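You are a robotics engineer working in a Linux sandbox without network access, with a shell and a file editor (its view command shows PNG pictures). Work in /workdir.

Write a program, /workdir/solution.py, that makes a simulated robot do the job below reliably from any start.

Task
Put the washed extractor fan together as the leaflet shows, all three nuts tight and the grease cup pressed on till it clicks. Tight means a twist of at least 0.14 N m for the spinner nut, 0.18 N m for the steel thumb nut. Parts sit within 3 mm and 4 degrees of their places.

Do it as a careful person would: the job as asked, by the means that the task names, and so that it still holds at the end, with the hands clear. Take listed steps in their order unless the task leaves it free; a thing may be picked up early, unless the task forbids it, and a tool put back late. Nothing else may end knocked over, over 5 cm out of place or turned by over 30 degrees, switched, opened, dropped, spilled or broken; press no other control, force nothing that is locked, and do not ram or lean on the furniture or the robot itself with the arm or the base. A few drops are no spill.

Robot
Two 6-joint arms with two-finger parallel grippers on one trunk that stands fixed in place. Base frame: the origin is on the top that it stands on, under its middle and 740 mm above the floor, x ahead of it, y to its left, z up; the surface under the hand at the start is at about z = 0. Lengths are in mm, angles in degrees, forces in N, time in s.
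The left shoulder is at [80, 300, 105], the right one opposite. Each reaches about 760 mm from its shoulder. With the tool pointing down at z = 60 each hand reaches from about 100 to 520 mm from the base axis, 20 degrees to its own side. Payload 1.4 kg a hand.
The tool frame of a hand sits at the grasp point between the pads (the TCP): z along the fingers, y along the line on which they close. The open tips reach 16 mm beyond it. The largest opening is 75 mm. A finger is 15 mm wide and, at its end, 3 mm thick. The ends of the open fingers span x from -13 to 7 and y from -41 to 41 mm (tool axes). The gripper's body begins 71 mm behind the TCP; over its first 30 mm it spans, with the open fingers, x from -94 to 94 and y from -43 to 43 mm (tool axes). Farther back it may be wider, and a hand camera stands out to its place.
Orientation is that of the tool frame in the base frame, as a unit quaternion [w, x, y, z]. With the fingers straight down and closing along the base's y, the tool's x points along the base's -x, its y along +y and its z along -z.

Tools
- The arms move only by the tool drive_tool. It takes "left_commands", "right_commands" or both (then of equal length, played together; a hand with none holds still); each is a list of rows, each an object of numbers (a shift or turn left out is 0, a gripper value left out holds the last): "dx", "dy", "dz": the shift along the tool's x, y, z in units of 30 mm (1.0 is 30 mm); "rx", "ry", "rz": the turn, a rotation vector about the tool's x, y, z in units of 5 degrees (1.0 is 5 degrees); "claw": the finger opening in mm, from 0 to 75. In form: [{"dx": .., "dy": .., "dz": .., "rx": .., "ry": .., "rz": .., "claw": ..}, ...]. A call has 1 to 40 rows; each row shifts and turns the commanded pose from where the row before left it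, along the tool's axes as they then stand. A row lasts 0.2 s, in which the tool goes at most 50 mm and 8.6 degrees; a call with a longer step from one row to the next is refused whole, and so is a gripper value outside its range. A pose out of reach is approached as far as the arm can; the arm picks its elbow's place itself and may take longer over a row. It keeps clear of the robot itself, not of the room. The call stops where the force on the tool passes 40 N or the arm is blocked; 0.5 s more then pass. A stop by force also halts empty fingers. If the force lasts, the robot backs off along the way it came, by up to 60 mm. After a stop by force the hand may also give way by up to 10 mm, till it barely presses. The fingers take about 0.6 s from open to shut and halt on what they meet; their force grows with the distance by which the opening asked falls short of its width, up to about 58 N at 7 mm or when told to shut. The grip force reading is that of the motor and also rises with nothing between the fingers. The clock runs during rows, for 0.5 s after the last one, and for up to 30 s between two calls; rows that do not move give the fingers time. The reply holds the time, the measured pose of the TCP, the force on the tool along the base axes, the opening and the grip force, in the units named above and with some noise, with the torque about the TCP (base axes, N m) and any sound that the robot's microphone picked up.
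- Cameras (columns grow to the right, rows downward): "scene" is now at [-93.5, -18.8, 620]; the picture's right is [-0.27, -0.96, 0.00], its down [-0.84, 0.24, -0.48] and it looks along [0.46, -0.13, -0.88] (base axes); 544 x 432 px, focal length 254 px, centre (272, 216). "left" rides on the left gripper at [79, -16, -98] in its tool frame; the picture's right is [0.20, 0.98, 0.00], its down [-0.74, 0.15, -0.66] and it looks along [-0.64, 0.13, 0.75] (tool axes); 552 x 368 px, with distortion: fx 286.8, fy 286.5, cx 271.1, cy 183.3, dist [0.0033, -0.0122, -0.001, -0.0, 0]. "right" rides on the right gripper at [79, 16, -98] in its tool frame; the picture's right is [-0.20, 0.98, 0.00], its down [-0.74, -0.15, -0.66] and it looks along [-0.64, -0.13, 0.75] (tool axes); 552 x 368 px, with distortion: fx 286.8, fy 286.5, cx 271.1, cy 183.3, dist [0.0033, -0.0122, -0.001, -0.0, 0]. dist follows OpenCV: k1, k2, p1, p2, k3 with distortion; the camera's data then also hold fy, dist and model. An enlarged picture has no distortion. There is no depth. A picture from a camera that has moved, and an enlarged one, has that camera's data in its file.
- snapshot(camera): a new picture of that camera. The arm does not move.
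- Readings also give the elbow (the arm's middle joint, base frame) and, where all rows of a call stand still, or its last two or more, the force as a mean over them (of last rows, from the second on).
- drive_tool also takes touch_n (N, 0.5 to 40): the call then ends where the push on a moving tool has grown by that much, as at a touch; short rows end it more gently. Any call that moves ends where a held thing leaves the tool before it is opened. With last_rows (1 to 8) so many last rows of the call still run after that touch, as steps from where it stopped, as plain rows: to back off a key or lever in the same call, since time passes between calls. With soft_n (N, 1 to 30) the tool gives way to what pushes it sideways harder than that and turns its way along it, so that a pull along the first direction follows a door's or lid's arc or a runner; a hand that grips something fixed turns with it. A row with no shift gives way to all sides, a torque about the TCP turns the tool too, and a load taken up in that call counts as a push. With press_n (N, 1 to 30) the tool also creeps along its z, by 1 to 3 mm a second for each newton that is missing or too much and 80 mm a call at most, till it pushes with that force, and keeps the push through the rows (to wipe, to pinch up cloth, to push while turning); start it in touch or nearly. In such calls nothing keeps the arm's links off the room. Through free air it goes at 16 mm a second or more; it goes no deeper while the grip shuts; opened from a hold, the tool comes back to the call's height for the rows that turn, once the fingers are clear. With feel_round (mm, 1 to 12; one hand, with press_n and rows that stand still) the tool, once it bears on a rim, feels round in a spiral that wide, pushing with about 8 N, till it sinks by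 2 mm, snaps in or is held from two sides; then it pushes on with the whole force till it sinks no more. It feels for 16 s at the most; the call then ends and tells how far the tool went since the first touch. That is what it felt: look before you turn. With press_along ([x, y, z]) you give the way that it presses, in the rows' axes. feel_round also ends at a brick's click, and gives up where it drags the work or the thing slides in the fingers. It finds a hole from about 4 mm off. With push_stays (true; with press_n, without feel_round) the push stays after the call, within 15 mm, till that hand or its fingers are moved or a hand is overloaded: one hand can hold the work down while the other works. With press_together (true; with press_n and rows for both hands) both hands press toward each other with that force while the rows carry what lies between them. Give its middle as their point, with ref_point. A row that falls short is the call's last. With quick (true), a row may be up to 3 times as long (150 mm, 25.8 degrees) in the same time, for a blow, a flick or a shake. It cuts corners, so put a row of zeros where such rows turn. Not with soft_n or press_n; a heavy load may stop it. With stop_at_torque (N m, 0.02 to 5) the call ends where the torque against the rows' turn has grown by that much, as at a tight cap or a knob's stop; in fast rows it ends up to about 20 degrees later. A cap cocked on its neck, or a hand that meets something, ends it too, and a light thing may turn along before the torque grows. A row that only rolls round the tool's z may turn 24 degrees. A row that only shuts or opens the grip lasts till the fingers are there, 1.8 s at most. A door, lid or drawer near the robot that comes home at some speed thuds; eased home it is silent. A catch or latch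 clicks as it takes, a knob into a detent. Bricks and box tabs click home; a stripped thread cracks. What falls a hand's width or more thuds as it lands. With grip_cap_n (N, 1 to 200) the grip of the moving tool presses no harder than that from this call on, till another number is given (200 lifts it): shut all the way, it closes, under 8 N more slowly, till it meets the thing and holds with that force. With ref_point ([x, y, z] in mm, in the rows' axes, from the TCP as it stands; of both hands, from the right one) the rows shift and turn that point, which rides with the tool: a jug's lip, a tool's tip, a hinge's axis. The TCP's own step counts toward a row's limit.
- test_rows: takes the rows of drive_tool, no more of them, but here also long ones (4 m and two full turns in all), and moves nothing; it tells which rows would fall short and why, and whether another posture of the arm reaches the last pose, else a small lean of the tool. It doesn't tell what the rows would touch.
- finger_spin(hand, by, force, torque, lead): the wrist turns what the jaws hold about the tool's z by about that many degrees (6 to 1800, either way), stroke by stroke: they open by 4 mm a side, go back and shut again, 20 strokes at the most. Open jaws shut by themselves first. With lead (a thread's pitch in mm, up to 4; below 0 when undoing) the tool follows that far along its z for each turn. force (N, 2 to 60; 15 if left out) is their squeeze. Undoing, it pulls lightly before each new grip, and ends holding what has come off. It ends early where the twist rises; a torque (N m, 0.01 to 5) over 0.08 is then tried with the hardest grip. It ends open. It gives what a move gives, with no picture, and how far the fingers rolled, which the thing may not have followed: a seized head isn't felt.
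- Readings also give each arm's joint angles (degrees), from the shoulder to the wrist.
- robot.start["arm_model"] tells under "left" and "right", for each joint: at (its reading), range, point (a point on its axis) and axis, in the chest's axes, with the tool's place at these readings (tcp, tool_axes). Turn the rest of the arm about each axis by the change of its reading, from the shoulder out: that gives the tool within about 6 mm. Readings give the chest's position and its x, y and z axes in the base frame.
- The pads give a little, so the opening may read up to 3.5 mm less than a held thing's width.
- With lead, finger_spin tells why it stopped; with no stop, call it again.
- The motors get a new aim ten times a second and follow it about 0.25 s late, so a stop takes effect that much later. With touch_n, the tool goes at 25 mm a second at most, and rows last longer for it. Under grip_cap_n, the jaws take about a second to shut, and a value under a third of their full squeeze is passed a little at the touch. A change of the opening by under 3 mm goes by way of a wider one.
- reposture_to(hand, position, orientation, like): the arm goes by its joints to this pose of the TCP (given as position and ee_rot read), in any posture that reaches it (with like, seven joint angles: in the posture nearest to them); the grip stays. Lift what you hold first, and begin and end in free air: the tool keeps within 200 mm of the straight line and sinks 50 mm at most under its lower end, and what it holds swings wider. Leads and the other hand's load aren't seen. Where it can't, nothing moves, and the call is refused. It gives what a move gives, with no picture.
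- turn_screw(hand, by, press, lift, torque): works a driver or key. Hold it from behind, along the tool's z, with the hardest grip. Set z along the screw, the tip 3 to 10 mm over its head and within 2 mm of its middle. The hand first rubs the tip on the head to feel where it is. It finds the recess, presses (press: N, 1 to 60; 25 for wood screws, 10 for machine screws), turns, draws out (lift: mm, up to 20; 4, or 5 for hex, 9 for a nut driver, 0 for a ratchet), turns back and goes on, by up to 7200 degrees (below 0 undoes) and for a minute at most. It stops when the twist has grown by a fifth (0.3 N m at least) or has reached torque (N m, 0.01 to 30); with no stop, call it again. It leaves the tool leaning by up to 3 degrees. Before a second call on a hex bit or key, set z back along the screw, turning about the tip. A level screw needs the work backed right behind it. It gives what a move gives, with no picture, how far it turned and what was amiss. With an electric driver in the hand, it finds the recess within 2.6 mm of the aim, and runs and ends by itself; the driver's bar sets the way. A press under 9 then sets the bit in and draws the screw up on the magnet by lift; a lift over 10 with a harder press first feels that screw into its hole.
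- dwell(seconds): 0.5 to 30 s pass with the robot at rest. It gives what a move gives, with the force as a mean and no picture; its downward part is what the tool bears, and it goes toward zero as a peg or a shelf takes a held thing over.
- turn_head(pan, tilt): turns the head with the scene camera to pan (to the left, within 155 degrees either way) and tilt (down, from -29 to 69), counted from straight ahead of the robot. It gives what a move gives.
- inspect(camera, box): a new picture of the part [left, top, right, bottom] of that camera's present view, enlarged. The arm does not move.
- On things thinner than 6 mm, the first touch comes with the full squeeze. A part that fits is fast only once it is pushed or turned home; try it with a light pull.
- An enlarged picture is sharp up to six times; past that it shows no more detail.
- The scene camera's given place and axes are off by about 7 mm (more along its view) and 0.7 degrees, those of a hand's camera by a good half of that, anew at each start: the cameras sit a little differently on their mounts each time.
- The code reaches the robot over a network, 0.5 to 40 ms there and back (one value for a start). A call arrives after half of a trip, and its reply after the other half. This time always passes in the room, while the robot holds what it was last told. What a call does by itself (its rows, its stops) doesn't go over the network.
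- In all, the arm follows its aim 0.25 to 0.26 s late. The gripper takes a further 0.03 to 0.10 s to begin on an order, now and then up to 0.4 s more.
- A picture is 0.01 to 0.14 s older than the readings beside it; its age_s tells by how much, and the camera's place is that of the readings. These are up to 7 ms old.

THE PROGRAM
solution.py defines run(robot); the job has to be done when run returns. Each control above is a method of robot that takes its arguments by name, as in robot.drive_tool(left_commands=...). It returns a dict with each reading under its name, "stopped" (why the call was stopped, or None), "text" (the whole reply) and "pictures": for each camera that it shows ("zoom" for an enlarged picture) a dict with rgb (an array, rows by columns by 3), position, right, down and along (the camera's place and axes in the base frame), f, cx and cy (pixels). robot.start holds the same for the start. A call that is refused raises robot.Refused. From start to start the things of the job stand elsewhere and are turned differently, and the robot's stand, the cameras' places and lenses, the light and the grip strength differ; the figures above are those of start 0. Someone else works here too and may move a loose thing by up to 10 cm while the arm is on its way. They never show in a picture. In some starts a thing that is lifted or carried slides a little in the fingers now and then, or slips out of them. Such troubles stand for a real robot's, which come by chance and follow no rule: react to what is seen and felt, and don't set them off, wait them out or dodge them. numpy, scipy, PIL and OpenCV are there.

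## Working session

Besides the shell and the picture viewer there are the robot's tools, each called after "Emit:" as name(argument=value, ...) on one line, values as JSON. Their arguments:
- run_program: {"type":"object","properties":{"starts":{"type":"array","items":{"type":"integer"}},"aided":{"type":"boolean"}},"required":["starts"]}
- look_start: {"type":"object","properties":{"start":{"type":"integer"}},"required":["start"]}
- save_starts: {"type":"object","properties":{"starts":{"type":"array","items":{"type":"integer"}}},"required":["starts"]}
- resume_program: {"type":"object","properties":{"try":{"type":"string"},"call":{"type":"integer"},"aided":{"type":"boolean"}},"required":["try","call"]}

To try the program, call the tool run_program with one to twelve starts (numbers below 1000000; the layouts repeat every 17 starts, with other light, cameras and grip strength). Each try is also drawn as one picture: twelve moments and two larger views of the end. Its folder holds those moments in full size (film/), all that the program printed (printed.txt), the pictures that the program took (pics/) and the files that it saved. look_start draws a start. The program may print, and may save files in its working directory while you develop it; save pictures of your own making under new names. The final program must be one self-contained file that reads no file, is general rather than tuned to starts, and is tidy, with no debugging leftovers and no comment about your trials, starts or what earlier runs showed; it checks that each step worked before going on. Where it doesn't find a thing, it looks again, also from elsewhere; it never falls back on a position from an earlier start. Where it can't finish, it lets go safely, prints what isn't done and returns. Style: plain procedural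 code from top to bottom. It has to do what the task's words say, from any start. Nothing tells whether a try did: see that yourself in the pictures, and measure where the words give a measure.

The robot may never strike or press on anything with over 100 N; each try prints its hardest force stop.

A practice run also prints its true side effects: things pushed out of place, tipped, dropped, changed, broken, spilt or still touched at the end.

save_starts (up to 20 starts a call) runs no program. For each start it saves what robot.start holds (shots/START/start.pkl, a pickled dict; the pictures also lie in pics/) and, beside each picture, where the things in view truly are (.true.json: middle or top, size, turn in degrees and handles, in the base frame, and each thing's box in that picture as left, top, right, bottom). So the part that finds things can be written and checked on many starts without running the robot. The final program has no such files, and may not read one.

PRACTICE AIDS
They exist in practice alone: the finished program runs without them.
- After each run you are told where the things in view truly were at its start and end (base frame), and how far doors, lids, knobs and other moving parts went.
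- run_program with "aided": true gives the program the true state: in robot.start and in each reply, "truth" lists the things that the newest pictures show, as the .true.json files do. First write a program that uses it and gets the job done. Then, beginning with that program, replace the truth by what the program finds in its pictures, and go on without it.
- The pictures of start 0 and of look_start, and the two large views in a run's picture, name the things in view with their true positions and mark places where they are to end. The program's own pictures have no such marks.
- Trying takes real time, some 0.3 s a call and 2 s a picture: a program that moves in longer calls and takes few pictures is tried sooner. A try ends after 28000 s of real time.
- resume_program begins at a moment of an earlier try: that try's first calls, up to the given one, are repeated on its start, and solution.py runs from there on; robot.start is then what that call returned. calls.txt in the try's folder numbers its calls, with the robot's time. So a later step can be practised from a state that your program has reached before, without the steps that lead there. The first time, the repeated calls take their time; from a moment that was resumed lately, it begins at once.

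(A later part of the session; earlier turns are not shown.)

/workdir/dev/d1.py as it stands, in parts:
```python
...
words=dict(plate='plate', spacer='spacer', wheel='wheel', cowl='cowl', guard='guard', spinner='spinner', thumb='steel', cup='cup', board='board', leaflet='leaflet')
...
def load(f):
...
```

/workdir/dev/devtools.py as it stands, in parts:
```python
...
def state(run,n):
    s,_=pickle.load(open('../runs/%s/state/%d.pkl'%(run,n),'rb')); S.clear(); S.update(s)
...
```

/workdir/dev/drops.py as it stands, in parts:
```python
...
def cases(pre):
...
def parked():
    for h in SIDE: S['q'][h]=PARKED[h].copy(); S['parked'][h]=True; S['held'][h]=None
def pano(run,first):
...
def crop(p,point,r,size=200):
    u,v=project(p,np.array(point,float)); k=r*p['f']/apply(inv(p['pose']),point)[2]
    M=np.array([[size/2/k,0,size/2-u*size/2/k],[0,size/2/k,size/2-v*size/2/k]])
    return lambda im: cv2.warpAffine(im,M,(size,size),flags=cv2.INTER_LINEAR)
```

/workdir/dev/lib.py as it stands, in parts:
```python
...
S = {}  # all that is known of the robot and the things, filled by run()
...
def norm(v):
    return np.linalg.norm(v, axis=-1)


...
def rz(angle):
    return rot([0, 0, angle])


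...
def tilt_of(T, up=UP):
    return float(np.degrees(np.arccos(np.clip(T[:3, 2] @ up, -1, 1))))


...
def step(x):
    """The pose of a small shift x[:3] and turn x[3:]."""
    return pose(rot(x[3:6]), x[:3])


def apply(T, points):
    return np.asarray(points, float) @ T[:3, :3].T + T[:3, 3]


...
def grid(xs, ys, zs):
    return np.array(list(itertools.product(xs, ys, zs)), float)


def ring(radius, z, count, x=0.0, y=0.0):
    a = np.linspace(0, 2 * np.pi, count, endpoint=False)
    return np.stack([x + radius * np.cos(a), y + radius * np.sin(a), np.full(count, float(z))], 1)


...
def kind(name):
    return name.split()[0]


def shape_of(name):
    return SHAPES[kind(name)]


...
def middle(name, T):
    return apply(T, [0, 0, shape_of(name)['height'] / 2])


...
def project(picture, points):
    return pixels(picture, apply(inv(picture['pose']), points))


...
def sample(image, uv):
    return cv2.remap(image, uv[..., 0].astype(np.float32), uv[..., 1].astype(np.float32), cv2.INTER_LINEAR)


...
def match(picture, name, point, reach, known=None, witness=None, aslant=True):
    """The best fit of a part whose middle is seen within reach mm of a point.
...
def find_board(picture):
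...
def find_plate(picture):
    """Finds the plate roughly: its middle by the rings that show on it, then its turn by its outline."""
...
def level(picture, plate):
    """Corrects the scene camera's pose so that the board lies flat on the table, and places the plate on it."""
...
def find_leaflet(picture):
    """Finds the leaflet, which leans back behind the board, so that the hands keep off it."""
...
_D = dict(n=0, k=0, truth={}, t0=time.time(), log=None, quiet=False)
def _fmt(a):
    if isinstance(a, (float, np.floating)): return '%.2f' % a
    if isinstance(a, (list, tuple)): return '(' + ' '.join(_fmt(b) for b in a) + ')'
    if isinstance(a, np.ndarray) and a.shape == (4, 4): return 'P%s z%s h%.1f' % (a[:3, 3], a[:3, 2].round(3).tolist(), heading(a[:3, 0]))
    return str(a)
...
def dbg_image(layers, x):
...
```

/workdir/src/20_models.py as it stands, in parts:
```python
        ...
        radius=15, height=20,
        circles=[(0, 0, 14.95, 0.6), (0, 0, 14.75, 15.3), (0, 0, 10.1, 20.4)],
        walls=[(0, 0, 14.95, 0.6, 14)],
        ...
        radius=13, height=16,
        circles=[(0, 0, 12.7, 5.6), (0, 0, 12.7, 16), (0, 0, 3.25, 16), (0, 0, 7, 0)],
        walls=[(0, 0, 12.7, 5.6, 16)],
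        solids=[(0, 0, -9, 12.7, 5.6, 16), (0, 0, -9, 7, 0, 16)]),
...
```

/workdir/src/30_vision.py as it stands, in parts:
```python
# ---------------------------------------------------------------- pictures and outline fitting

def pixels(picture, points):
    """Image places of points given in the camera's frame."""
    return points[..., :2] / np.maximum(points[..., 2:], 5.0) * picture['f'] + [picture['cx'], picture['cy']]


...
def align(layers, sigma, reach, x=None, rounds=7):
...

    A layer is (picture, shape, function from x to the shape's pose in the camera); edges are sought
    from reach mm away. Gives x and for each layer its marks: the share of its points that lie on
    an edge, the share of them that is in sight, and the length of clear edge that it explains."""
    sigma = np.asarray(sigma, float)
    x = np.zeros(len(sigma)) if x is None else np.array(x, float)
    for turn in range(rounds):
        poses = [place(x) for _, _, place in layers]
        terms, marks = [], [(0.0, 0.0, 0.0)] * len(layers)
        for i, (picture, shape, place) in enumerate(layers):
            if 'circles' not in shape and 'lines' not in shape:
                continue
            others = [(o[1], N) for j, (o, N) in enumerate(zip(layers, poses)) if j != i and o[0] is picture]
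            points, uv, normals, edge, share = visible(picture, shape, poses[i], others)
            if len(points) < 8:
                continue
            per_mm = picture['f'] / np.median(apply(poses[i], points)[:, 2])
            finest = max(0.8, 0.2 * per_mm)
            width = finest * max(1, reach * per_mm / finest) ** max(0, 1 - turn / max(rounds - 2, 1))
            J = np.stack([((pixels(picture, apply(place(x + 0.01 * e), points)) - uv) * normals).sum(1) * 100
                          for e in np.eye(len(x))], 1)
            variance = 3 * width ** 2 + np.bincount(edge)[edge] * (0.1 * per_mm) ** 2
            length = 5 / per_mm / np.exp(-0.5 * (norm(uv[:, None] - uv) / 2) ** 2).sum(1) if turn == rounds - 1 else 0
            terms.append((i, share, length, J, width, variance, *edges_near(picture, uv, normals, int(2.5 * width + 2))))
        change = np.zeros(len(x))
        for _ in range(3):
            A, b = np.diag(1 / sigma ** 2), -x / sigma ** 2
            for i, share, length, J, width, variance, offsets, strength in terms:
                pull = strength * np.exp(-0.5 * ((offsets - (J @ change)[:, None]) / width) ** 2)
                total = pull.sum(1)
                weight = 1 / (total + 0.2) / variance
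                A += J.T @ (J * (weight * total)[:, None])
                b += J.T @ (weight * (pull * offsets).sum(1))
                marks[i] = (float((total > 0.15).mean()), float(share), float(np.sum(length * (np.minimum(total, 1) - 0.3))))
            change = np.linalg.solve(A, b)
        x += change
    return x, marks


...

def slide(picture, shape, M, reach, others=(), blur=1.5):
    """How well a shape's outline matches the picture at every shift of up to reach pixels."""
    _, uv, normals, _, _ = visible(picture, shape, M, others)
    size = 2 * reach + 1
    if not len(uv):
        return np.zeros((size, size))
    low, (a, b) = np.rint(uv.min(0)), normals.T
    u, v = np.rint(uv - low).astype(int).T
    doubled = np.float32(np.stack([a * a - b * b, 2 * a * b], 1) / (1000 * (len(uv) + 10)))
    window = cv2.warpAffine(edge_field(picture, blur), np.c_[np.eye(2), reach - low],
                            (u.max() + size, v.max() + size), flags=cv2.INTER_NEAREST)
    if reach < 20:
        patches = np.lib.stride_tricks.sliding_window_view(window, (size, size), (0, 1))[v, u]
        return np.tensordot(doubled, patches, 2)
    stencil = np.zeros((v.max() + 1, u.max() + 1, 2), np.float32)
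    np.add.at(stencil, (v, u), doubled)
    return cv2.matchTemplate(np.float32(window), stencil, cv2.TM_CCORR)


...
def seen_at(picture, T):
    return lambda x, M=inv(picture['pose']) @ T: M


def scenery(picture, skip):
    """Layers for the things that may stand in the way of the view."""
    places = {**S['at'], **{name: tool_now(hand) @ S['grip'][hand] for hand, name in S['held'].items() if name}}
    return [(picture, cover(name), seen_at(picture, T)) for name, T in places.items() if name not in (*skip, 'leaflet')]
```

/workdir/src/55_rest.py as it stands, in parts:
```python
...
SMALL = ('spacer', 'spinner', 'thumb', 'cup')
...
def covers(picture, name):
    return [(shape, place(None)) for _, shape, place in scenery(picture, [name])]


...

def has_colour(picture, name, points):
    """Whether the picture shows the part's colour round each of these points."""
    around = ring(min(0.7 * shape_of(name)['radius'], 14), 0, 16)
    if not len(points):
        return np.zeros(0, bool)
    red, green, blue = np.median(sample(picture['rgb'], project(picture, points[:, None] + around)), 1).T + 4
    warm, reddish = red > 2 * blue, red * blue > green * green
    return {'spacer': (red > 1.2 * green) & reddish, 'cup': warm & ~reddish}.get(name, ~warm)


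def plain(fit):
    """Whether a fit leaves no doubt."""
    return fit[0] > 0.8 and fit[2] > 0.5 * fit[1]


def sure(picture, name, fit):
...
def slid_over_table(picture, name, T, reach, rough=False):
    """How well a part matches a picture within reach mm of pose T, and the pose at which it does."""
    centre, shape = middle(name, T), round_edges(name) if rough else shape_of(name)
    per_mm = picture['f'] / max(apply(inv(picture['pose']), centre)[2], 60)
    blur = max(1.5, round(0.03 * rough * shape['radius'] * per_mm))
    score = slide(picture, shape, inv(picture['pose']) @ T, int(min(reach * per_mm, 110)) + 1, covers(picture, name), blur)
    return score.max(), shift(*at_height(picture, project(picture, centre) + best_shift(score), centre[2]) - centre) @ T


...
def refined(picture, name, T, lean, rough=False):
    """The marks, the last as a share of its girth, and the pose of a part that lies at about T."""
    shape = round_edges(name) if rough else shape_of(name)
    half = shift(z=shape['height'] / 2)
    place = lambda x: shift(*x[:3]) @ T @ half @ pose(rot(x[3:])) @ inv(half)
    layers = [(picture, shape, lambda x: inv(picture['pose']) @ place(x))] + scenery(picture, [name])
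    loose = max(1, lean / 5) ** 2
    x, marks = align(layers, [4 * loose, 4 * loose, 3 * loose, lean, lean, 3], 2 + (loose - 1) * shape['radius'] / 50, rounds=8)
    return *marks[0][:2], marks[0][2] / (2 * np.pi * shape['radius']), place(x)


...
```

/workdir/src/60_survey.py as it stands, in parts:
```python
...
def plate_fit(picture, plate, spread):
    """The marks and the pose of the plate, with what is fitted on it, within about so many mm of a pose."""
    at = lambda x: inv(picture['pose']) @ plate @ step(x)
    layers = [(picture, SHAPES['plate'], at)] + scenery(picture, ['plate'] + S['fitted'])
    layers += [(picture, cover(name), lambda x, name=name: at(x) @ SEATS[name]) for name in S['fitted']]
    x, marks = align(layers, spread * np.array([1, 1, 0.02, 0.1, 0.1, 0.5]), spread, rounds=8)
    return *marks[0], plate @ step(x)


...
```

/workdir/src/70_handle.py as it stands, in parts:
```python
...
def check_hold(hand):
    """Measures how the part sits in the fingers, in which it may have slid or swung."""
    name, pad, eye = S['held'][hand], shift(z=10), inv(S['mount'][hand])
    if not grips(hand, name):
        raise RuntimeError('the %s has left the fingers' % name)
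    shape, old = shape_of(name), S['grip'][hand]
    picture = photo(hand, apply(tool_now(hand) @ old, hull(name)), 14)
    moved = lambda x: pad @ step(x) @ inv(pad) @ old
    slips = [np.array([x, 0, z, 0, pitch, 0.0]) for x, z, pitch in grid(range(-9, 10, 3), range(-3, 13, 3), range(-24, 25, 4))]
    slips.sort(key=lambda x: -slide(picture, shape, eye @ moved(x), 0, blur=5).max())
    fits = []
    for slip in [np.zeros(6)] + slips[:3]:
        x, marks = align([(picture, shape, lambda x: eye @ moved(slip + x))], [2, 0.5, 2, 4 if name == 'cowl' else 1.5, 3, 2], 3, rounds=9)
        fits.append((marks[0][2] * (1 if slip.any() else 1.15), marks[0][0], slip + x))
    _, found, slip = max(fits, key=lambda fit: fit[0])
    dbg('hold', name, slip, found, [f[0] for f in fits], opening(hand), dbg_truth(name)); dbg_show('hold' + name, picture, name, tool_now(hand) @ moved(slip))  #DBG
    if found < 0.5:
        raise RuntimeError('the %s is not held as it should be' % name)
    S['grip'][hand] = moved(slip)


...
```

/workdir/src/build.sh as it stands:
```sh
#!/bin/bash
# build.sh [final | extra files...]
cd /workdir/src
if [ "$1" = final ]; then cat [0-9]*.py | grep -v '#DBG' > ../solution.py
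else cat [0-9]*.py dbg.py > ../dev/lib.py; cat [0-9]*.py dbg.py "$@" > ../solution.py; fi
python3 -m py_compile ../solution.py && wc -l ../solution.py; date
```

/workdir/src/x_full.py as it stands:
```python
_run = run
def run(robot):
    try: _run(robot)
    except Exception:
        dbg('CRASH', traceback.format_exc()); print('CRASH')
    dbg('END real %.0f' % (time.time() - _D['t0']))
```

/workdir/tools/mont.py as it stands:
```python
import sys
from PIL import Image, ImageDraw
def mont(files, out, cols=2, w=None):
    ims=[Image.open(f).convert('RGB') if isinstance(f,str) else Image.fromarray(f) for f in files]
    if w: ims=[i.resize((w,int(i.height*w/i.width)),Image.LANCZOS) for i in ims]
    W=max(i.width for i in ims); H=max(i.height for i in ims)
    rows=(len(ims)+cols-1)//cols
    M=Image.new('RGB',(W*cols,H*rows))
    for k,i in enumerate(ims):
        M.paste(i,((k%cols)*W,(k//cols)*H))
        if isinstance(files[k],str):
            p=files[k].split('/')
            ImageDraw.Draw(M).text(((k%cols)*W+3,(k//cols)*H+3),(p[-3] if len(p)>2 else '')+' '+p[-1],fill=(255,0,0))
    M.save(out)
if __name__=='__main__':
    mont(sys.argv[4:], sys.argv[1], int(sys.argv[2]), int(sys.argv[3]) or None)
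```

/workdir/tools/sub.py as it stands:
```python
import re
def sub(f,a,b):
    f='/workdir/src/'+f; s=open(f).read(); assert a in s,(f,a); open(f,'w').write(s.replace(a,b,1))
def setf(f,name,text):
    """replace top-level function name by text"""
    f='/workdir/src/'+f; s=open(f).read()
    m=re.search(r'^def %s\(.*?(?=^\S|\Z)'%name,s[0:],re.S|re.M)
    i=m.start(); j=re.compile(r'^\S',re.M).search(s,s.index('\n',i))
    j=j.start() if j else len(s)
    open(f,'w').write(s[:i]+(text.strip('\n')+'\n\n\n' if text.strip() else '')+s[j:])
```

```bash
cd /workdir/dev; grep ' cup' ../runs/030_start98/log.txt | head -20 | cut -c1-190; grep -c 'found cup None' ../runs/030_start98/log.txt; cat d1.py | head -30; for d in ../runs/030*; do echo $d $(awk '/SAVE calibrated/{exit} /found.*None/{print $4}' $d/log.txt | sort | uniq -c); done
```

```text
[20 15s] found cup None (((194.00 -71.00 24.00) -79.00 0))
[36 36s] found cup None (((194.00 -71.00 24.00) -79.00 0))
2
from devtools import *
import lib, time
words=dict(plate='plate', spacer='spacer', wheel='wheel', cowl='cowl', guard='guard', spinner='spinner', thumb='steel', cup='cup', board='board', leaflet='leaflet')
verbose='-v' in sys.argv
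if verbose: lib.dbg=lambda *a: print(*[lib._fmt(x) for x in a])
def load(f):
    p,t0,t1=pickle.load(open(f,'rb'))[:3]
    S.clear(); S.update(q=dict(PARKED),play={h:0 for h in SIDE},errors={h:np.zeros(18) for h in SIDE},mount=dict(CAMERA_MOUNT),at={},held={h:None for h in SIDE},fitted=[],read={'left_grip_width':75,'right_grip_width':75},scene=p['pose']); S.update({'not there':[],'hand view':{},'scene view':{},'failed grasps':[],'hands':['left','right']})
    p['rgb']=cv2.imdecode(p['rgb'],1)
    H,W=p['rgb'].shape[:2]
    tiles=[[add_gradients(dict(rgb=p['rgb'][j*H//3:(j+1)*H//3,i*W//4:(i+1)*W//4])) for i in range(4)] for j in range(3)]
    for k in ('gx','gy'): p[k]=np.vstack([np.hstack([t[k] for t in r]) for r in tiles])
    p['grain']=np.median([t['grain'] for r in tiles for t in r])
    p['mask']=mask_robot(p)
    truth=list(t1 or [])+[t for t in (t0 or []) if all(norm(np.subtract(t['centre'],u['centre']))>5 for u in (t1 or []))]
    lib._D['last_truth']=truth
    lib.photo=lambda *a: dict(p)
    return p,truth
if __name__=='__main__':
  for f in [f for a in sys.argv[1:] if a[0]!='-' for f in sorted(glob.glob('../runs/%s/pano.pkl'%a))]:
    p,truth=load(f); t=time.time()
    find_board(p); level(p,find_plate(p)); find_leaflet(p); t1=time.time()-t
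    review(p,BY_SIZE); t2=time.time()-t
    out=[]
    for n in ('plate','leaflet')+BY_SIZE:
        if n not in S['at']: out.append('%s:MISSING'%n); continue
        T=S['at'][n]; c=middle(n,T) if n!='leaflet' else T[:3,3]+96*unit(T[:3,1]*[1,1,0])
        d=min((np.array(u['centre'])-c for u in truth if words[kind(n)] in u['name']),key=norm,default=np.zeros(3))
        fit=match(p,n,c,3,T) if n in BY_SIZE else (0,0)
        out.append('%s(%d,%d t%d %d)'%(n[:3],d[0],d[1],tilt_of(T),fit[0]*100))
../runs/030_start101
../runs/030_start85 1 thumb
../runs/030_start86
../runs/030_start87
../runs/030_start89
../runs/030_start91 2 cup 1 thumb
../runs/030_start93
../runs/030_start95
../runs/030_start96
../runs/030_start97
../runs/030_start98 2 cup
../runs/030_start99
```

```bash
cd /workdir/dev; cat > d6.py <<'E'
from d1 import *
# colours at the true places of the parts
import collections
out=collections.defaultdict(list)
for f in sorted(glob.glob('../runs/0[23]*/pano.pkl')):
    p,t0,t1=pickle.load(open(f,'rb'))[:3]; p['rgb']=cv2.imdecode(p['rgb'],1); m=cv2.imdecode(p['mask'],0)
    for u in t1 or []:
        for n in ('cup','spacer','spinner','thumb','cowl','guard','wheel'):
            if words[n] in u['name']:
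                around=ring(min(0.7*shape_of(n)['radius'],14)*0.6,0,16)
                best=None
                for d in grid(range(-16,17,4),range(-16,17,4),(0,)):
                    c=np.median(sample(p['rgb'],project(p,np.array([u['centre']])[:,None]+d+around)),1)[0]+4
                    s=(c[0]-c[2]) if n=='cup' else c[0]-c[1] if n=='spacer' else -norm(d)
                    if best is None or s>best[0]: best=(s,c)
                out[n].append((f.split('/')[2],best[1]))
for n in ('cup','spacer'):
    print(n)
    L=sorted(out[n],key=lambda o:o[1][0]/o[1][2 if n=='cup' else 1])
    for r,c in L[:9]+L[-2:]: print('  ',r,c,'r/b %.2f r/g %.2f rb/gg %.2f'%(c[0]/c[2],c[0]/c[1],c[0]*c[2]/c[1]**2))
    L=sorted(out[n],key=lambda o:o[1][0]*o[1][2]/o[1][1]**2)
    for r,c in L[:3]+L[-3:]: print(' *',r,c,'r/b %.2f r/g %.2f rb/gg %.2f'%(c[0]/c[2],c[0]/c[1],c[0]*c[2]/c[1]**2))
for n in ('spinner','thumb','cowl','guard','wheel'):
    print(n,[ (r[4:],round(c[0]/c[2],2)) for r,c in sorted(out[n],key=lambda o:-o[1][0]/o[1][2])[:4]])
E
python3 d6.py
```

```text
cup
   030_start91 [215.  168.5 100.5] r/b 2.14 r/g 1.28 rb/gg 0.76
   025_start47 [230. 185.  94.] r/b 2.45 r/g 1.24 rb/gg 0.63
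   027_start57 [205.  163.   58.5] r/b 3.50 r/g 1.26 rb/gg 0.45
   030_start98 [217.5 174.   57.5] r/b 3.78 r/g 1.25 rb/gg 0.41
   025_start40 [178.5 127.   41.5] r/b 4.30 r/g 1.41 rb/gg 0.46
   028_start73 [214.5 169.5  44. ] r/b 4.88 r/g 1.27 rb/gg 0.33
   020_start3 [134.5  88.5  27.5] r/b 4.89 r/g 1.52 rb/gg 0.47
   028_start82 [159. 118.  32.] r/b 4.97 r/g 1.35 rb/gg 0.37
   027_start64 [183.5 130.   36. ] r/b 5.10 r/g 1.41 rb/gg 0.39
   028_start76 [144.   91.5  17. ] r/b 8.47 r/g 1.57 rb/gg 0.29
   030_start87 [143.   91.   16.5] r/b 8.67 r/g 1.57 rb/gg 0.28
 * 025_start36 [195.  135.5  25. ] r/b 7.80 r/g 1.44 rb/gg 0.27
 * 027_start67 [121.   82.5  15. ] r/b 8.07 r/g 1.47 rb/gg 0.27
 * 027_start63 [165.  114.5  21.5] r/b 7.67 r/g 1.44 rb/gg 0.27
 * 020_start3 [134.5  88.5  27.5] r/b 4.89 r/g 1.52 rb/gg 0.47
 * 025_start47 [230. 185.  94.] r/b 2.45 r/g 1.24 rb/gg 0.63
 * 030_start91 [215.  168.5 100.5] r/b 2.14 r/g 1.28 rb/gg 0.76
spacer
   025_start42 [216.5 138.5 126.5] r/b 1.71 r/g 1.56 rb/gg 1.43
   030_start91 [168.5 100.5  90.5] r/b 1.86 r/g 1.68 rb/gg 1.51
   028_start79 [242.  137.  109.5] r/b 2.21 r/g 1.77 rb/gg 1.41
   028_start68 [252.5 135.5  98. ] r/b 2.58 r/g 1.86 rb/gg 1.35
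   030_start89 [257.5 131.5  94.5] r/b 2.72 r/g 1.96 rb/gg 1.41
   025_start38 [226.  112.5  85.5] r/b 2.64 r/g 2.01 rb/gg 1.53
   020_start1 [213. 106.  88.] r/b 2.42 r/g 2.01 rb/gg 1.67
   030_start95 [214.5 104.5  82.5] r/b 2.60 r/g 2.05 rb/gg 1.62
   027_start55 [211.5  99.   78. ] r/b 2.71 r/g 2.14 rb/gg 1.68
   025_start50 [123.   31.5  19.5] r/b 6.31 r/g 3.90 rb/gg 2.42
   027_start67 [111.5  28.   16. ] r/b 6.97 r/g 3.98 rb/gg 2.28
 * 028_start68 [252.5 135.5  98. ] r/b 2.58 r/g 1.86 rb/gg 1.35
 * 030_start89 [257.5 131.5  94.5] r/b 2.72 r/g 1.96 rb/gg 1.41
 * 028_start79 [242.  137.  109.5] r/b 2.21 r/g 1.77 rb/gg 1.41
 * 020_start3 [124.   33.5  20.5] r/b 6.05 r/g 3.70 rb/gg 2.27
 * 027_start67 [111.5  28.   16. ] r/b 6.97 r/g 3.98 rb/gg 2.28
 * 025_start50 [123.   31.5  19.5] r/b 6.31 r/g 3.90 rb/gg 2.42
spinner [('start89', np.float64(1.3)), ('start79', np.float64(1.24)), ('start60', np.float64(1.23)), ('start77', np.float64(1.23))]
thumb [('start7', np.float64(1.19)), ('start40', np.float64(1.18)), ('start75', np.float64(1.18)), ('start85', np.float64(1.18))]
cowl [('start76', np.float64(1.92)), ('start79', np.float64(1.63)), ('start59', np.float64(1.53)), ('start71', np.float64(1.49))]
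guard [('start87', np.float64(1.21)), ('start79', np.float64(1.2)), ('start36', np.float64(1.19)), ('start60', np.float64(1.17))]
wheel [('start76', np.float64(1.61)), ('start71', np.float64(1.5)), ('start46', np.float64(1.44)), ('start44', np.float64(1.43))]
```

```bash
cd /workdir/dev; cat > /tmp/v.py <<'E'
import sys; sys.path.insert(0,'/workdir/dev')
from d1 import *
from drops import crop
ims=[]
for r in ('030_start91','030_start98','025_start47','027_start57'):
    p,truth=load('../runs/%s/pano.pkl'%r); find_board(p); level(p,find_plate(p)); find_leaflet(p)
    u=[u for u in truth if 'cup' in u['name']][0]
    fit=match(p,'cup',np.array(u['centre'],float),25); c=middle('cup',fit[3])
    col=np.median(sample(p['rgb'],project(p,c[None,None]+ring(14,0,16))),1)+4
    print(r,fit[:3],col)
    ims.append(crop(p,c,60,300)(p['rgb']))
cv2.imwrite('/tmp/m.png',np.hstack(ims)[...,::-1])
E
python3 /tmp/v.py
```

```text
030_start91 (0.9571428571428572, 1.0, 1.1152310678183606) [[224.5 190.  135. ]]
030_start98 (0.8666666666666667, 1.0, 0.9862420947332116) [[258.  240.5 140. ]]
025_start47 (0.907563025210084, 1.0, 0.9902035107527359) [[231.  187.   98.5]]
027_start57 (0.8512396694214877, 1.0, 0.937793020422182) [[202.5 160.5  59.5]]
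```

View /tmp/m.png

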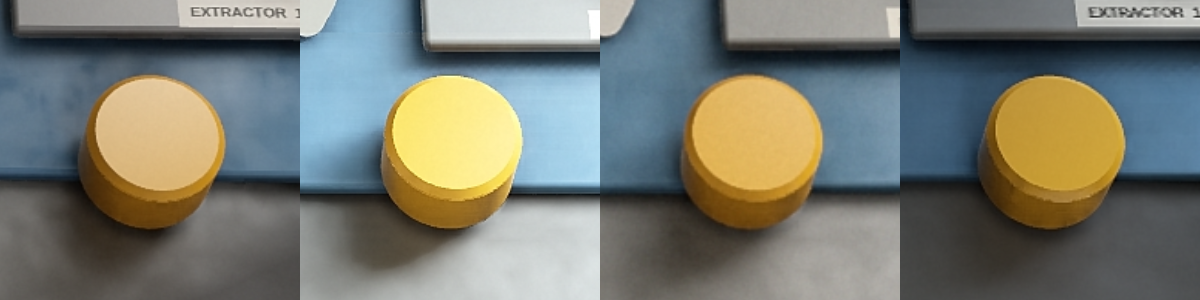

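```bash
cd /workdir/dev; cat > /tmp/e.py <<'E'
from sub import *
setf('55_rest.py','has_colour','''
def has_colour(picture, name, points):
    """Whether the picture shows enough of the part's colour round each of these points; a glossy top may look pale."""
    radius = min(shape_of(name)['radius'], 27)
    around = np.vstack([ring(0.55 * radius, 0, 12), ring(0.85 * radius, 0, 20)])
    if not len(points):
        return np.zeros(0, bool)
    red, green, blue = sample(picture['rgb'], project(picture, points[:, None] + around)).T + 4.0
    reddish = red * blue > green * green
    if name == 'spacer':
        return ((red > 1.25 * green) & reddish).mean(0) > 0.35
    if name == 'cup':
        return ((red > 2 * blue) & ~reddish).mean(0) > 0.15
    return (red < (2 if kind(name) in SMALL else 3) * blue).mean(0) > 0.5
''')
sub('30_vision.py',"""            terms.append((i, share, length, J,""","""            terms.append((i, share, length, normals, J,""")
sub('30_vision.py',"for i, share, length, J, width","for i, share, length, normals, J, width")
sub('30_vision.py',"""                marks[i] = (float((total > 0.15).mean()), float(share), float(np.sum(length * (np.minimum(total, 1) - 0.3))))
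""","""                marks[i] = (float((total > 0.15).mean()), float(share), float(np.sum(length * (np.minimum(total, 1) - 0.3))))
                if i == 0 and turn == rounds - 1: facing = length * (ring(1, 0, 12)[:6, :2] @ normals.T) ** 2; _D['iso'] = (facing @ (np.minimum(total, 1) - 0.3) / facing.sum(1)).min() * length.sum() / 2 / np.pi / layers[0][1].get('radius', 1), 2 * (facing @ (np.minimum(total, 1) - 0.3)).min() / 2 / np.pi / layers[0][1].get('radius', 1)  #DBG
""")
E
PYTHONPATH=../tools python3 /tmp/e.py; ../src/build.sh x_drop.py x_full.py; cat devtools.py | head -60
```

```text
2099 ../solution.py
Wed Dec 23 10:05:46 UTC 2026
import sys, glob, json, re; sys.path.insert(0,'../tools')
from lib import *
import lib
from mont import mont
lib._D['quiet']=True
def state(run,n):
    s,_=pickle.load(open('../runs/%s/state/%d.pkl'%(run,n),'rb')); S.clear(); S.update(s)
def zoom_of(run,call,camera):
    calls=[int(l.split()[0]) for l in open('../runs/%s/calls.txt'%run) if 'inspect' in l]
    files=sorted(glob.glob('../runs/%s/pics/*_zoom.png'%run),key=lambda f:int(re.findall(r'(\d+)_zoom',f)[0]))
    f=files[calls.index(call)-len(calls)]; j=json.load(open(f[:-3]+'json'))
    p=dict(rgb=cv2.imread(f)[...,::-1].copy(),f=j['f'],cx=j['cx'],cy=j['cy'],pose=camera_now(camera),camera=camera)
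    p['mask']=mask_robot(p); return add_gradients(p)
def profile(views,rs,zs):
    H=np.zeros((len(zs),len(rs)))
    for p,T in views:
        A,B=edge_field(p,0.6)
        for i,z in enumerate(zs):
            c=ring(1,0,240); P=c[None]*np.array(rs)[:,None,None]+[0,0,z]
            uv=project(p,apply(T,P)); t=unit(project(p,apply(T,P+0.1*c[:,[1,0,2]]*[-1,1,0]))-uv); a,b=t[...,1],-t[...,0]
            H[i]+=(sample(A,uv)*(a*a-b*b)+sample(B,uv)*2*a*b).mean(1)
    return H/len(views)
def heat(H,rs,zs,k=4):
    im=cv2.applyColorMap(np.clip(H/H.max()*255,0,255).astype(np.uint8)[::-1],cv2.COLORMAP_INFERNO)[...,::-1]
    im=cv2.resize(im,None,fx=k,fy=k,interpolation=cv2.INTER_NEAREST).copy()
    for i,r in enumerate(rs):
        if abs(r/2-round(r/2))<1e-3: cv2.putText(im,'|%d'%round(r),(i*k,im.shape[0]-4),0,0.35,(0,255,0))
    for i,z in enumerate(zs[::-1]):
        if abs(z/2-round(z/2))<1e-3: cv2.putText(im,'_%d'%round(z),(0,i*k+2),0,0.35,(0,255,0))
    return im
def last_state(run,tag):
    n=[int(l[1:].split()[0]) for l in open('../runs/%s/log.txt'%run) if 'SAVE '+tag in l][0]
    state(run,n); S.setdefault('failed grasps',[]); return n
```

```bash
cd /workdir/dev; cat > d7.py <<'E'
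from drops import *
C=[c for a in ('028*','030*') for c in cases(a) if kind(c[2]) in ('thumb','spinner','spacer')]
k,m=map(int,sys.argv[1].split('/'))
iso={}; _r=lib.refined
def refined2(*a,**k):
    f=_r(*a,**k); iso[f[3].tobytes()]=lib._D.get('iso'); return f
lib.refined=refined2
rng=np.random.default_rng(k); out=[]
for run,sv,name,a,b,t in C[k::m]:
    state(run,sv); parked(); S['at'].pop(name,None); p=pano(run,b)
    d=S['at']['plate'][:3,3]-[u for u in S['start']['truth'] if 'plate' in u['name']][0]['centre']; d[2]=0
    others=[v[:3,3] for n,v in S['at'].items() if kind(n)==kind(name)]
    if t:
        tr=max(t,key=lambda u:min([norm(u[:2]-o[:2]) for o in others],default=0))
        if tr[2]<60:
            f=match(p,name,np.array(tr[:3])+d,10); out.append(('T',run,name,int(tr[4]),int(tilt_of(f[3])),*f[:3],*iso[f[3].tobytes()]))
    if kind(name)!='spacer':
      for pt in (apply(S['at']['guard'],rz(rng.uniform(0,360))@[60,0,8]),apply(S['at']['guard'],rz(rng.uniform(0,360))@[60,0,8]),apply(S['at']['leaflet'],[rng.uniform(-200,200),0,8]),apply(S['at']['guard'],[99,0,8])):
        f=match(p,name,pt,15); out.append(('F',run,name,-1,int(tilt_of(f[3])),*f[:3],*iso[f[3].tobytes()]))
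pickle.dump(out,open('/tmp/d7_%d.pkl'%k,'wb'))
E
(timeout 570 python3 d7.py 0/2 & timeout 570 python3 d7.py 1/2; wait); python3 - <<'E'
import pickle
o=pickle.load(open('/tmp/d7_0.pkl','rb'))+pickle.load(open('/tmp/d7_1.pkl','rb'))
f=lambda r:'%s %s %s t%d/%d  found %.2f share %.2f proof %.2f iso %.2f %.2f'%tuple(r)
T=sorted([r for r in o if r[0]=='T'],key=lambda r:r[8]/max(r[6],.6)); F=sorted([r for r in o if r[0]=='F'],key=lambda r:-r[7]/max(r[6],.6))
print(len(T),len(F))
for r in T[:14]+T[20::8]+F[:14]: print(f(r))
print()
for r in sorted(F,key=lambda r:-r[8]/max(r[6],.6))[:5]: print(f(r))
E
```

```text
68 176
T 030_start89 thumb 1 t90/147  found 0.56 share 1.00 proof 0.07 iso -0.09 -0.09
T 030_start99 thumb 2 t46/0  found 0.59 share 0.49 proof 0.12 iso 0.08 0.09
T 030_start91 spacer t0/0  found 0.87 share 0.29 proof 0.18 iso 0.15 0.11
T 028_start77 spinner t180/178  found 0.85 share 0.93 proof 0.37 iso 0.25 0.24
T 030_start86 spinner t180/0  found 0.75 share 1.00 proof 0.49 iso 0.45 0.45
T 028_start79 spacer t90/89  found 0.81 share 1.00 proof 0.63 iso 0.52 0.30
T 030_start98 spinner t12/170  found 0.88 share 0.98 proof 0.57 iso 0.52 0.47
T 028_start68 thumb 1 t0/0  found 0.89 share 1.00 proof 0.64 iso 0.53 0.45
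T 030_start86 thumb 2 t0/0  found 0.83 share 1.00 proof 0.70 iso 0.54 0.47
T 028_start75 thumb 2 t0/0  found 0.94 share 1.00 proof 0.57 iso 0.54 0.49
T 028_start76 spinner t89/89  found 0.80 share 1.00 proof 0.61 iso 0.55 0.60
T 030_start93 thumb 1 t0/1  found 0.84 share 1.00 proof 0.60 iso 0.56 0.49
T 030_start99 thumb 1 t0/0  found 0.94 share 1.00 proof 0.69 iso 0.57 0.49
T 030_start86 spacer t0/0  found 0.85 share 0.57 proof 0.43 iso 0.35 0.35
T 030_start95 thumb 1 t0/0  found 0.86 share 1.00 proof 0.78 iso 0.62 0.54
T 030_start95 thumb 2 t0/0  found 0.91 share 1.00 proof 0.76 iso 0.67 0.62
T 030_start96 thumb 2 t0/0  found 0.98 share 1.00 proof 0.75 iso 0.72 0.72
T 028_start79 thumb 1 t0/0  found 0.95 share 1.00 proof 0.84 iso 0.74 0.64
T 028_start69 spacer t25/22  found 0.94 share 1.00 proof 0.84 iso 0.80 0.73
T 030_start85 spinner t0/0  found 0.95 share 1.00 proof 0.93 iso 0.88 0.82
F 028_start79 spinner t-1/118  found 0.93 share 0.59 proof 0.44 iso 0.42 0.20
F 030_start97 spinner t-1/54  found 0.89 share 0.64 proof 0.45 iso -0.04 -0.01
F 030_start96 spinner t-1/53  found 0.86 share 0.62 proof 0.42 iso 0.27 0.12
F 030_start97 spinner t-1/91  found 0.84 share 0.80 proof 0.53 iso 0.37 0.22
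F 028_start68 thumb 1 t-1/127  found 0.93 share 0.84 proof 0.52 iso 0.16 0.04
F 028_start75 spinner t-1/56  found 0.80 share 0.94 proof 0.58 iso 0.30 0.14
F 030_start91 spinner t-1/90  found 0.74 share 0.81 proof 0.50 iso 0.10 0.05
F 030_start86 spinner t-1/90  found 0.84 share 0.81 proof 0.47 iso 0.30 0.19
F 028_start84 spinner t-1/50  found 0.83 share 0.84 proof 0.49 iso 0.24 0.08
F 030_start89 spinner t-1/131  found 0.87 share 0.78 proof 0.43 iso 0.23 0.12
F 030_start96 thumb 2 t-1/131  found 0.90 share 0.84 proof 0.47 iso 0.24 0.10
F 030_start99 thumb 2 t-1/136  found 0.88 share 1.00 proof 0.54 iso -0.28 -0.07
F 030_start97 spinner t-1/88  found 0.87 share 0.81 proof 0.42 iso 0.19 0.05
F 028_start68 spinner t-1/62  found 0.77 share 0.88 proof 0.45 iso 0.17 0.08

F 028_start79 spinner t-1/118  found 0.93 share 0.59 proof 0.44 iso 0.42 0.20
F 030_start97 spinner t-1/91  found 0.84 share 0.80 proof 0.53 iso 0.37 0.22
F 030_start96 spinner t-1/53  found 0.86 share 0.62 proof 0.42 iso 0.27 0.12
F 028_start68 spinner t-1/45  found 0.89 share 0.92 proof 0.44 iso 0.36 0.10
F 030_start95 spinner t-1/90  found 0.82 share 0.69 proof 0.33 iso 0.26 0.10
```

```bash
cd /workdir/dev; cat > /tmp/v.py <<'E'
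import sys; sys.path.insert(0,'/workdir/dev')
from drops import *
ims=[]
for c in list(cases('030_start89'))+list(cases('030_start99'))+list(cases('030_start91'))+list(cases('030_start86')):
    run,sv,name,a,b,t=c
    if (run[-2:],name) not in (('89','thumb 1'),('99','thumb 2'),('91','thumb 1'),('86','spinner')): continue
    state(run,sv); parked(); S['at'].pop(name,None); p=pano(run,b)
    others=[v[:3,3] for n,v in S['at'].items() if kind(n)==kind(name)]
    tr=max(t,key=lambda u:min([norm(u[:2]-o[:2]) for o in others],default=0))
    if tr[4]: ims.append(crop(p,tr[:3],40,330)(p['rgb']))
cv2.imwrite('/tmp/a.png',np.hstack(ims)[...,::-1])
E
python3 /tmp/v.py; cd ..; python3 tools/mont.py /tmp/b.png 3 440 runs/030_start91/dbg/0881_86_sightthumb1.jpg runs/030_start91/dbg/0900_87_locatethumb1.jpg runs/029_start77/dbg/0403_7_sightspinner.jpg runs/029_start77/dbg/0522_19_sightspinner.jpg runs/029_start77/dbg/0514_17_locatespinner.jpg $(ls runs/030_start86/dbg/*sightspinner.jpg | sed -n 4p); python3 -c "
import cv2,numpy as np
a,b=cv2.imread('/tmp/a.png'),cv2.imread('/tmp/b.png'); w=max(a.shape[1],b.shape[1]); cv2.imwrite('/tmp/m.png',np.vstack([np.pad(i,((0,0),(0,w-i.shape[1]),(0,0))) for i in (a,b)]))"
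```

```text
(no output)
```

View /tmp/m.png

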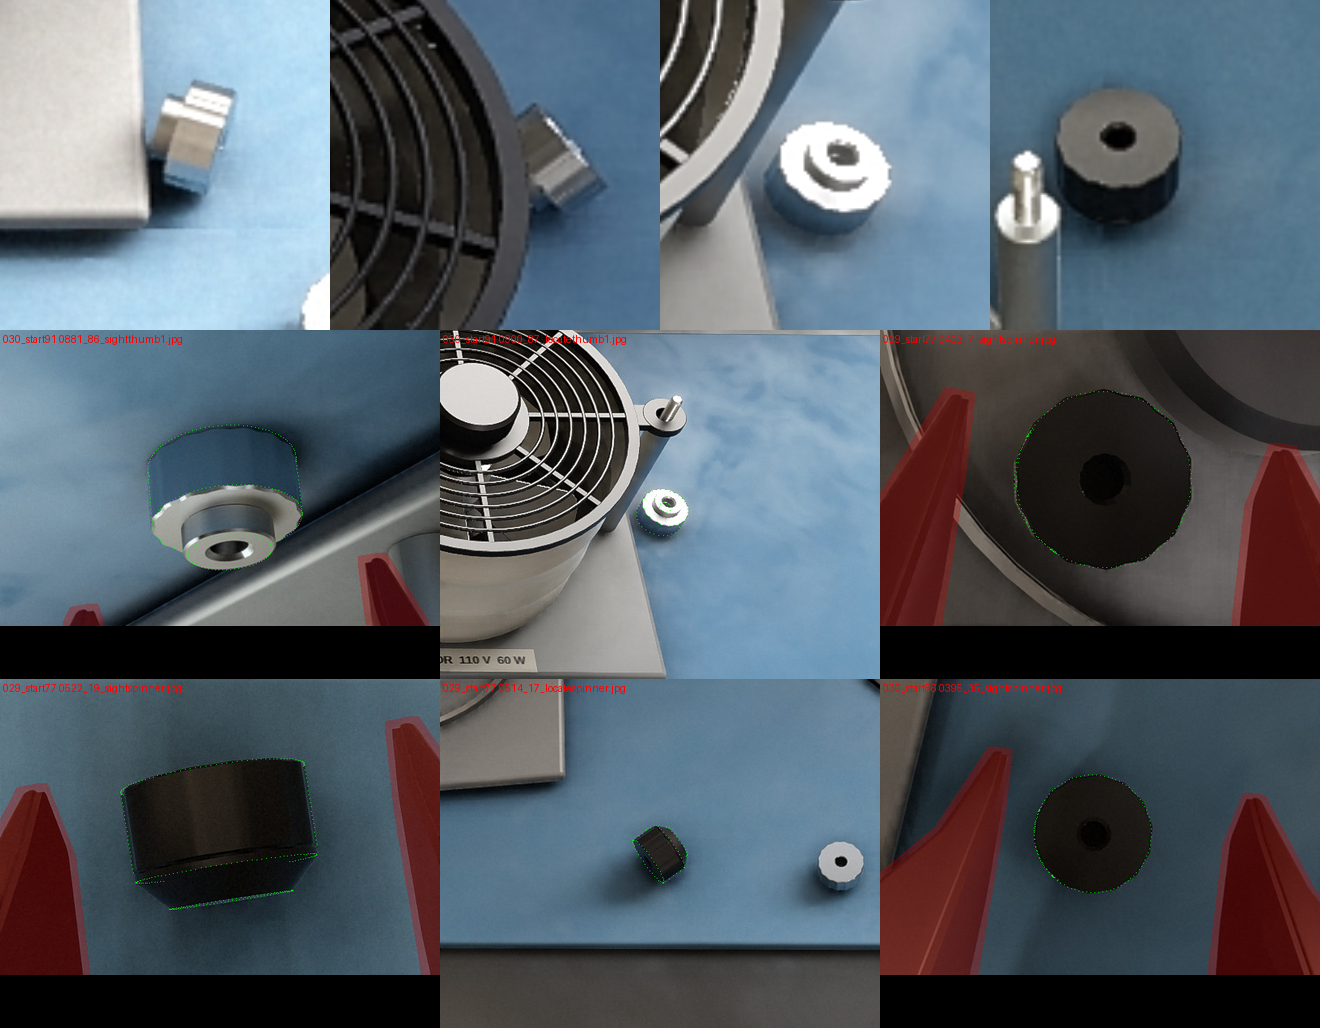

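```bash
cd /workdir/dev; cat > /tmp/e.py <<'E'
from sub import *
import re
f='/workdir/src/30_vision.py'; s=open(f).read(); s=''.join(l for l in s.splitlines(True) if "_D['iso']" not in l); open(f,'w').write(s)
sub('30_vision.py',"""            terms.append((i, share, length, normals, J,""","""            terms.append((i, share, 2 * length * (FACINGS @ normals.T) ** 2, J,""")
sub('30_vision.py',"for i, share, length, normals, J, width","for i, share, lengths, J, width")
sub('30_vision.py',"float(np.sum(length * (np.minimum(total, 1) - 0.3))))","lengths @ (np.minimum(total, 1) - 0.3))")
sub('30_vision.py',"[(0.0, 0.0, 0.0)] * len(layers)","[(0.0, 0.0, np.zeros(len(FACINGS)))] * len(layers)")
sub('30_vision.py',"""an edge, the share of them that is in sight, and the length of clear edge that it explains.\"\"\"""","""an edge, the share of them that is in sight, and the length of clear edge that it explains, by facing.\"\"\"""")
sub('30_vision.py',"""outline fitting

""","""outline fitting

FACINGS = ring(1, 0, 12)[:6, :2]


""")
sub('55_rest.py',"marks[0][2] / (2 * np.pi * shape['radius']), place(x)","min(marks[0][2].mean(), 1.3 * marks[0][2].min()) / (2 * np.pi * shape['radius']), place(x)")
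sub('55_rest.py','''"""The marks, the last as a share of its girth, and the pose of a part that lies at about T."""''','''"""The marks and the pose of a part that lies at about T; the last mark is the share of its girth that shows all round."""''')
sub('60_survey.py',"return *marks[0], plate @ step(x)","return *marks[0][:2], marks[0][2].mean(), plate @ step(x)")
sub('70_handle.py',"fits.append((marks[0][2] * (","fits.append((marks[0][2].mean() * (")
sub('20_models.py',"(0, 0, 10.1, 20.4)],","(0, 0, 10.1, 20.4), (0, 0, 4.1, 0.6)],")
sub('20_models.py',"""(0, 0, 3.25, 16), (0, 0, 7, 0)],
        walls=[(0, 0, 12.7, 5.6, 16)],""","""(0, 0, 3.25, 16), (0, 0, 3.25, 0), (0, 0, 7, 0), (0, 0, 7, 5.6)],
        walls=[(0, 0, 12.7, 5.6, 16), (0, 0, 7, 0, 5.6)],""")
E
PYTHONPATH=../tools python3 /tmp/e.py; ../src/build.sh x_drop.py x_full.py; grep -n 'marks' ../src/*.py | grep -v DBG | cut -c1-170; cat > /tmp/v.py <<'E'
import sys; sys.path.insert(0,'/workdir/dev')
from drops import *
ims=[]
for c in [c for r in (89,99,91,86,98) for c in cases('030_start%d'%r)]:
    run,sv,name,a,b,t=c
    if (run[-2:],name) not in (('89','thumb 1'),('99','thumb 2'),('91','thumb 1'),('86','spinner'),('98','spinner')): continue
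    state(run,sv); parked(); S['at'].pop(name,None); p=pano(run,b)
    d=S['at']['plate'][:3,3]-[u for u in S['start']['truth'] if 'plate' in u['name']][0]['centre']; d[2]=0
    others=[v[:3,3] for n,v in S['at'].items() if kind(n)==kind(name)]
    tr=max(t,key=lambda u:min([norm(u[:2]-o[:2]) for o in others],default=0))
    if not tr[4]: continue
    rec=[]; _r=refined
    def r2(*a,**k):
        f=_r(*a,**k); rec.append(f); return f
    lib.refined=r2
    f=match(p,name,tr[:3]+d,12); lib.refined=_r
    print(run,name,tr,' '.join('%d/%d/t%d'%(100*g[0],100*g[2],tilt_of(g[3])) for g in rec[:6]),'->',lib._fmt(f))
    ims.append(crop(p,tr[:3],30,260)(dbg_image([(p,shape_of(name),seen_at(p,f[3]))]+scenery(p,[name]),None)))
cv2.imwrite('/tmp/m.png',np.hstack(ims)[...,::-1])
E
python3 /tmp/v.py
```

```text
2101 ../solution.py
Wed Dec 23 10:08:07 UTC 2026
../src/30_vision.py:157:    from reach mm away. Gives x and for each layer its marks: the share of its points that lie on
../src/30_vision.py:163:        terms, marks = [], [(0.0, 0.0, np.zeros(len(FACINGS)))] * len(layers)
../src/30_vision.py:188:                marks[i] = (float((total > 0.15).mean()), float(share), lengths @ (np.minimum(total, 1) - 0.3))
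../src/30_vision.py:191:    return x, marks
../src/50_calib.py:38:    x, marks = align(layers, [5, 5, 5, 0.35, 0.35, 0.35], 1.2, max(guesses)[1], rounds=9)
../src/50_calib.py:40:    if np.mean([mark[0] for mark in marks]) < 0.5:
../src/50_calib.py:85:        x, marks = align(layers, [20, 20, 20, 5, 5, 5], 5, rounds=10)
../src/50_calib.py:87:        if marks[0][0] > 0.55:
../src/55_rest.py:113:    """The marks and the pose of a part that lies at about T; the last mark is the share of its girth that shows all round."""
../src/55_rest.py:119:    x, marks = align(layers, [4 * loose, 4 * loose, 3 * loose, lean, lean, 3], 2 + (loose - 1) * shape['radius'] / 50, rounds=8)
../src/55_rest.py:120:    return *marks[0][:2], min(marks[0][2].mean(), 1.3 * marks[0][2].min()) / (2 * np.pi * shape['radius']), place(x)
../src/60_survey.py:85:    x, marks = align(layers, [6, 6, 10, 0.7, 0.7, 0.7, 15, 15, 0.01, 0.01, 0.01, 2, 15, 15, 0.5, 1, 1, 3], 10, rounds=12)
../src/60_survey.py:87:    if min(marks[0][0], marks[2][0]) < 0.45:
../src/60_survey.py:106:    """The marks and the pose of the plate, with what is fitted on it, within about so many mm of a pose."""
../src/60_survey.py:110:    x, marks = align(layers, spread * np.array([1, 1, 0.02, 0.1, 0.1, 0.5]), spread, rounds=8)
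../src/60_survey.py:111:    return *marks[0][:2], marks[0][2].mean(), plate @ step(x)
../src/70_handle.py:122:        x, marks = align([(picture, shape, lambda x: eye @ moved(slip + x))], [2, 0.5, 2, 4 if name == 'cowl' else 1.5, 3, 2], 3, rounds=9)
../src/70_handle.py:123:        fits.append((marks[0][2].mean() * (1 if slip.any() else 1.15), marks[0][0], slip + x))
../src/80_fit.py:33:    x, marks = align(layers + others, [1.2, 1.2, 1.2, 0.25, 0.25, 0.25, *spread], reach, rounds=9)
../src/80_fit.py:35:    if sum(found * share for found, share, _ in marks[0:6:2]) <= 0.5 * sum(share for _, share, _ in marks[0:6:2]):
030_start89 thumb 1 [271.0, -67.0, 20.0, 160.0, 90.0] 43/-26/t42 50/-10/t47 49/-13/t44 33/-22/t46 39/-34/t0 49/-28/t147 -> (0.37 1.00 -0.08 P[272.27 -63.35  12.11] z[0.021, -0.472, 0.881] h0.5)
030_start99 thumb 2 [365.0, -343.0, 19.0, 23.0, 46.0] 51/3/t177 56/0/t92 61/0/t44 60/-2/t42 58/11/t0 52/-2/t58 -> (0.59 0.49 0.12 P[ 362.96 -349.61    7.32] z[-0.002, 0.003, 1.0] h0.0)
030_start91 thumb 1 [351.0, -325.0, 16.0, 90.0, 180.0] 85/80/t177 83/65/t0 52/13/t45 50/-2/t43 -> (0.86 1.00 0.81 P[ 347.86 -325.11   24.84] z[0.036, -0.018, -0.999] h-73.8)
030_start86 spinner [378.0, -15.0, 18.0, 31.0, 180.0] 91/70/t178 74/49/t0 61/1/t92 75/31/t98 -> (0.92 1.00 0.70 P[379.32  -5.97  27.66] z[-0.025, -0.0, -1.0] h-73.7)
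030_start98 spinner [311.0, -506.0, 21.0, -52.0, 12.0] 75/47/t170 69/39/t92 86/41/t7 63/30/t88 89/81/t12 76/60/t165 -> (0.93 1.00 0.86 P[ 317.37 -501.24   16.07] z[-0.22, -0.027, 0.975] h-1.3)
```

View /tmp/m.png

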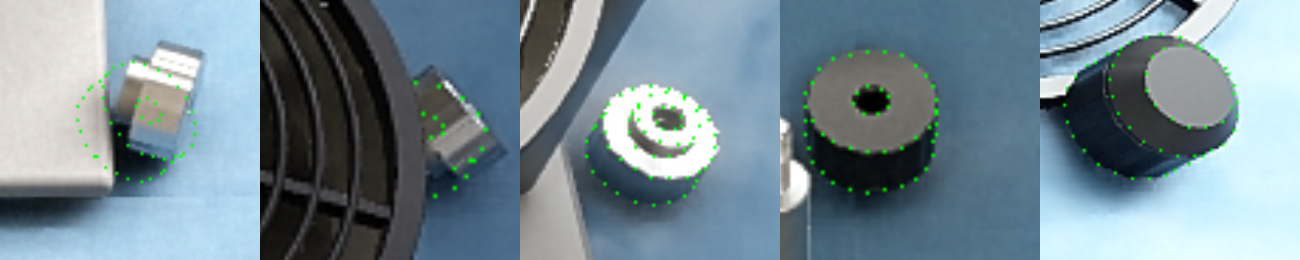

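```bash
cd /workdir/dev; cat > /tmp/e.py <<'E'
from sub import *
sub('30_vision.py',"""def slide(picture, shape, M, reach, others=(), blur=1.5):
    \"\"\"How well a shape's outline matches the picture at every shift of up to reach pixels.\"\"\"""","""def slide(picture, shape, M, reach, others=(), blur=1.5, even=False):
    \"\"\"How well a shape's outline matches the picture at every shift of up to reach pixels.

    With even, edges of all directions count alike, however long they are.\"\"\"""")
sub('30_vision.py',"""    doubled = np.float32(np.stack([a * a - b * b, 2 * a * b], 1) / (1000 * (len(uv) + 10)))
""","""    weight = 1 / ((normals @ normals.T) ** 6).sum(1, keepdims=True) if even else np.ones(1)
    doubled = np.float32(np.stack([a * a - b * b, 2 * a * b], 1) * weight / (1000 * weight.mean() * (len(uv) + 10)))
""")
sub('55_rest.py',"""    score = slide(picture, shape, inv(picture['pose']) @ T, int(min(reach * per_mm, 110)) + 1, covers(picture, name), blur)
""","""    score = slide(picture, shape, inv(picture['pose']) @ T, int(min(reach * per_mm, 110)) + 1, covers(picture, name),
                  blur, even=kind(name) in SMALL)
""")
E
PYTHONPATH=../tools python3 /tmp/e.py; ../src/build.sh x_drop.py x_full.py; python3 /tmp/v.py
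```

```text
2105 ../solution.py
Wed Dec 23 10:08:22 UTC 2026
030_start89 thumb 1 [271.0, -67.0, 20.0, 160.0, 90.0] 50/-10/t47 43/-26/t42 33/-22/t46 45/-35/t177 39/-34/t0 44/-16/t32 -> (0.46 1.00 0.02 P[280.57 -81.58  19.57] z[-0.536, 0.764, 0.36] h22.3)
030_start99 thumb 2 [365.0, -343.0, 19.0, 23.0, 46.0] 51/3/t177 61/0/t44 64/6/t91 60/-2/t42 58/11/t0 55/-2/t47 -> (0.59 0.49 0.12 P[ 362.96 -349.61    7.32] z[-0.002, 0.003, 1.0] h0.0)
030_start91 thumb 1 [351.0, -325.0, 16.0, 90.0, 180.0] 85/80/t177 83/65/t0 52/13/t45 50/-2/t43 -> (0.86 1.00 0.81 P[ 347.86 -325.11   24.84] z[0.036, -0.018, -0.999] h-73.8)
030_start86 spinner [378.0, -15.0, 18.0, 31.0, 180.0] 91/70/t178 74/49/t0 61/1/t92 75/31/t98 -> (0.92 1.00 0.70 P[379.32  -5.97  27.66] z[-0.025, -0.0, -1.0] h-73.7)
030_start98 spinner [311.0, -506.0, 21.0, -52.0, 12.0] 75/47/t170 86/41/t7 69/39/t92 63/30/t88 89/81/t12 76/60/t165 -> (0.93 1.00 0.86 P[ 317.34 -501.19   16.12] z[-0.22, -0.027, 0.975] h-1.3)
```

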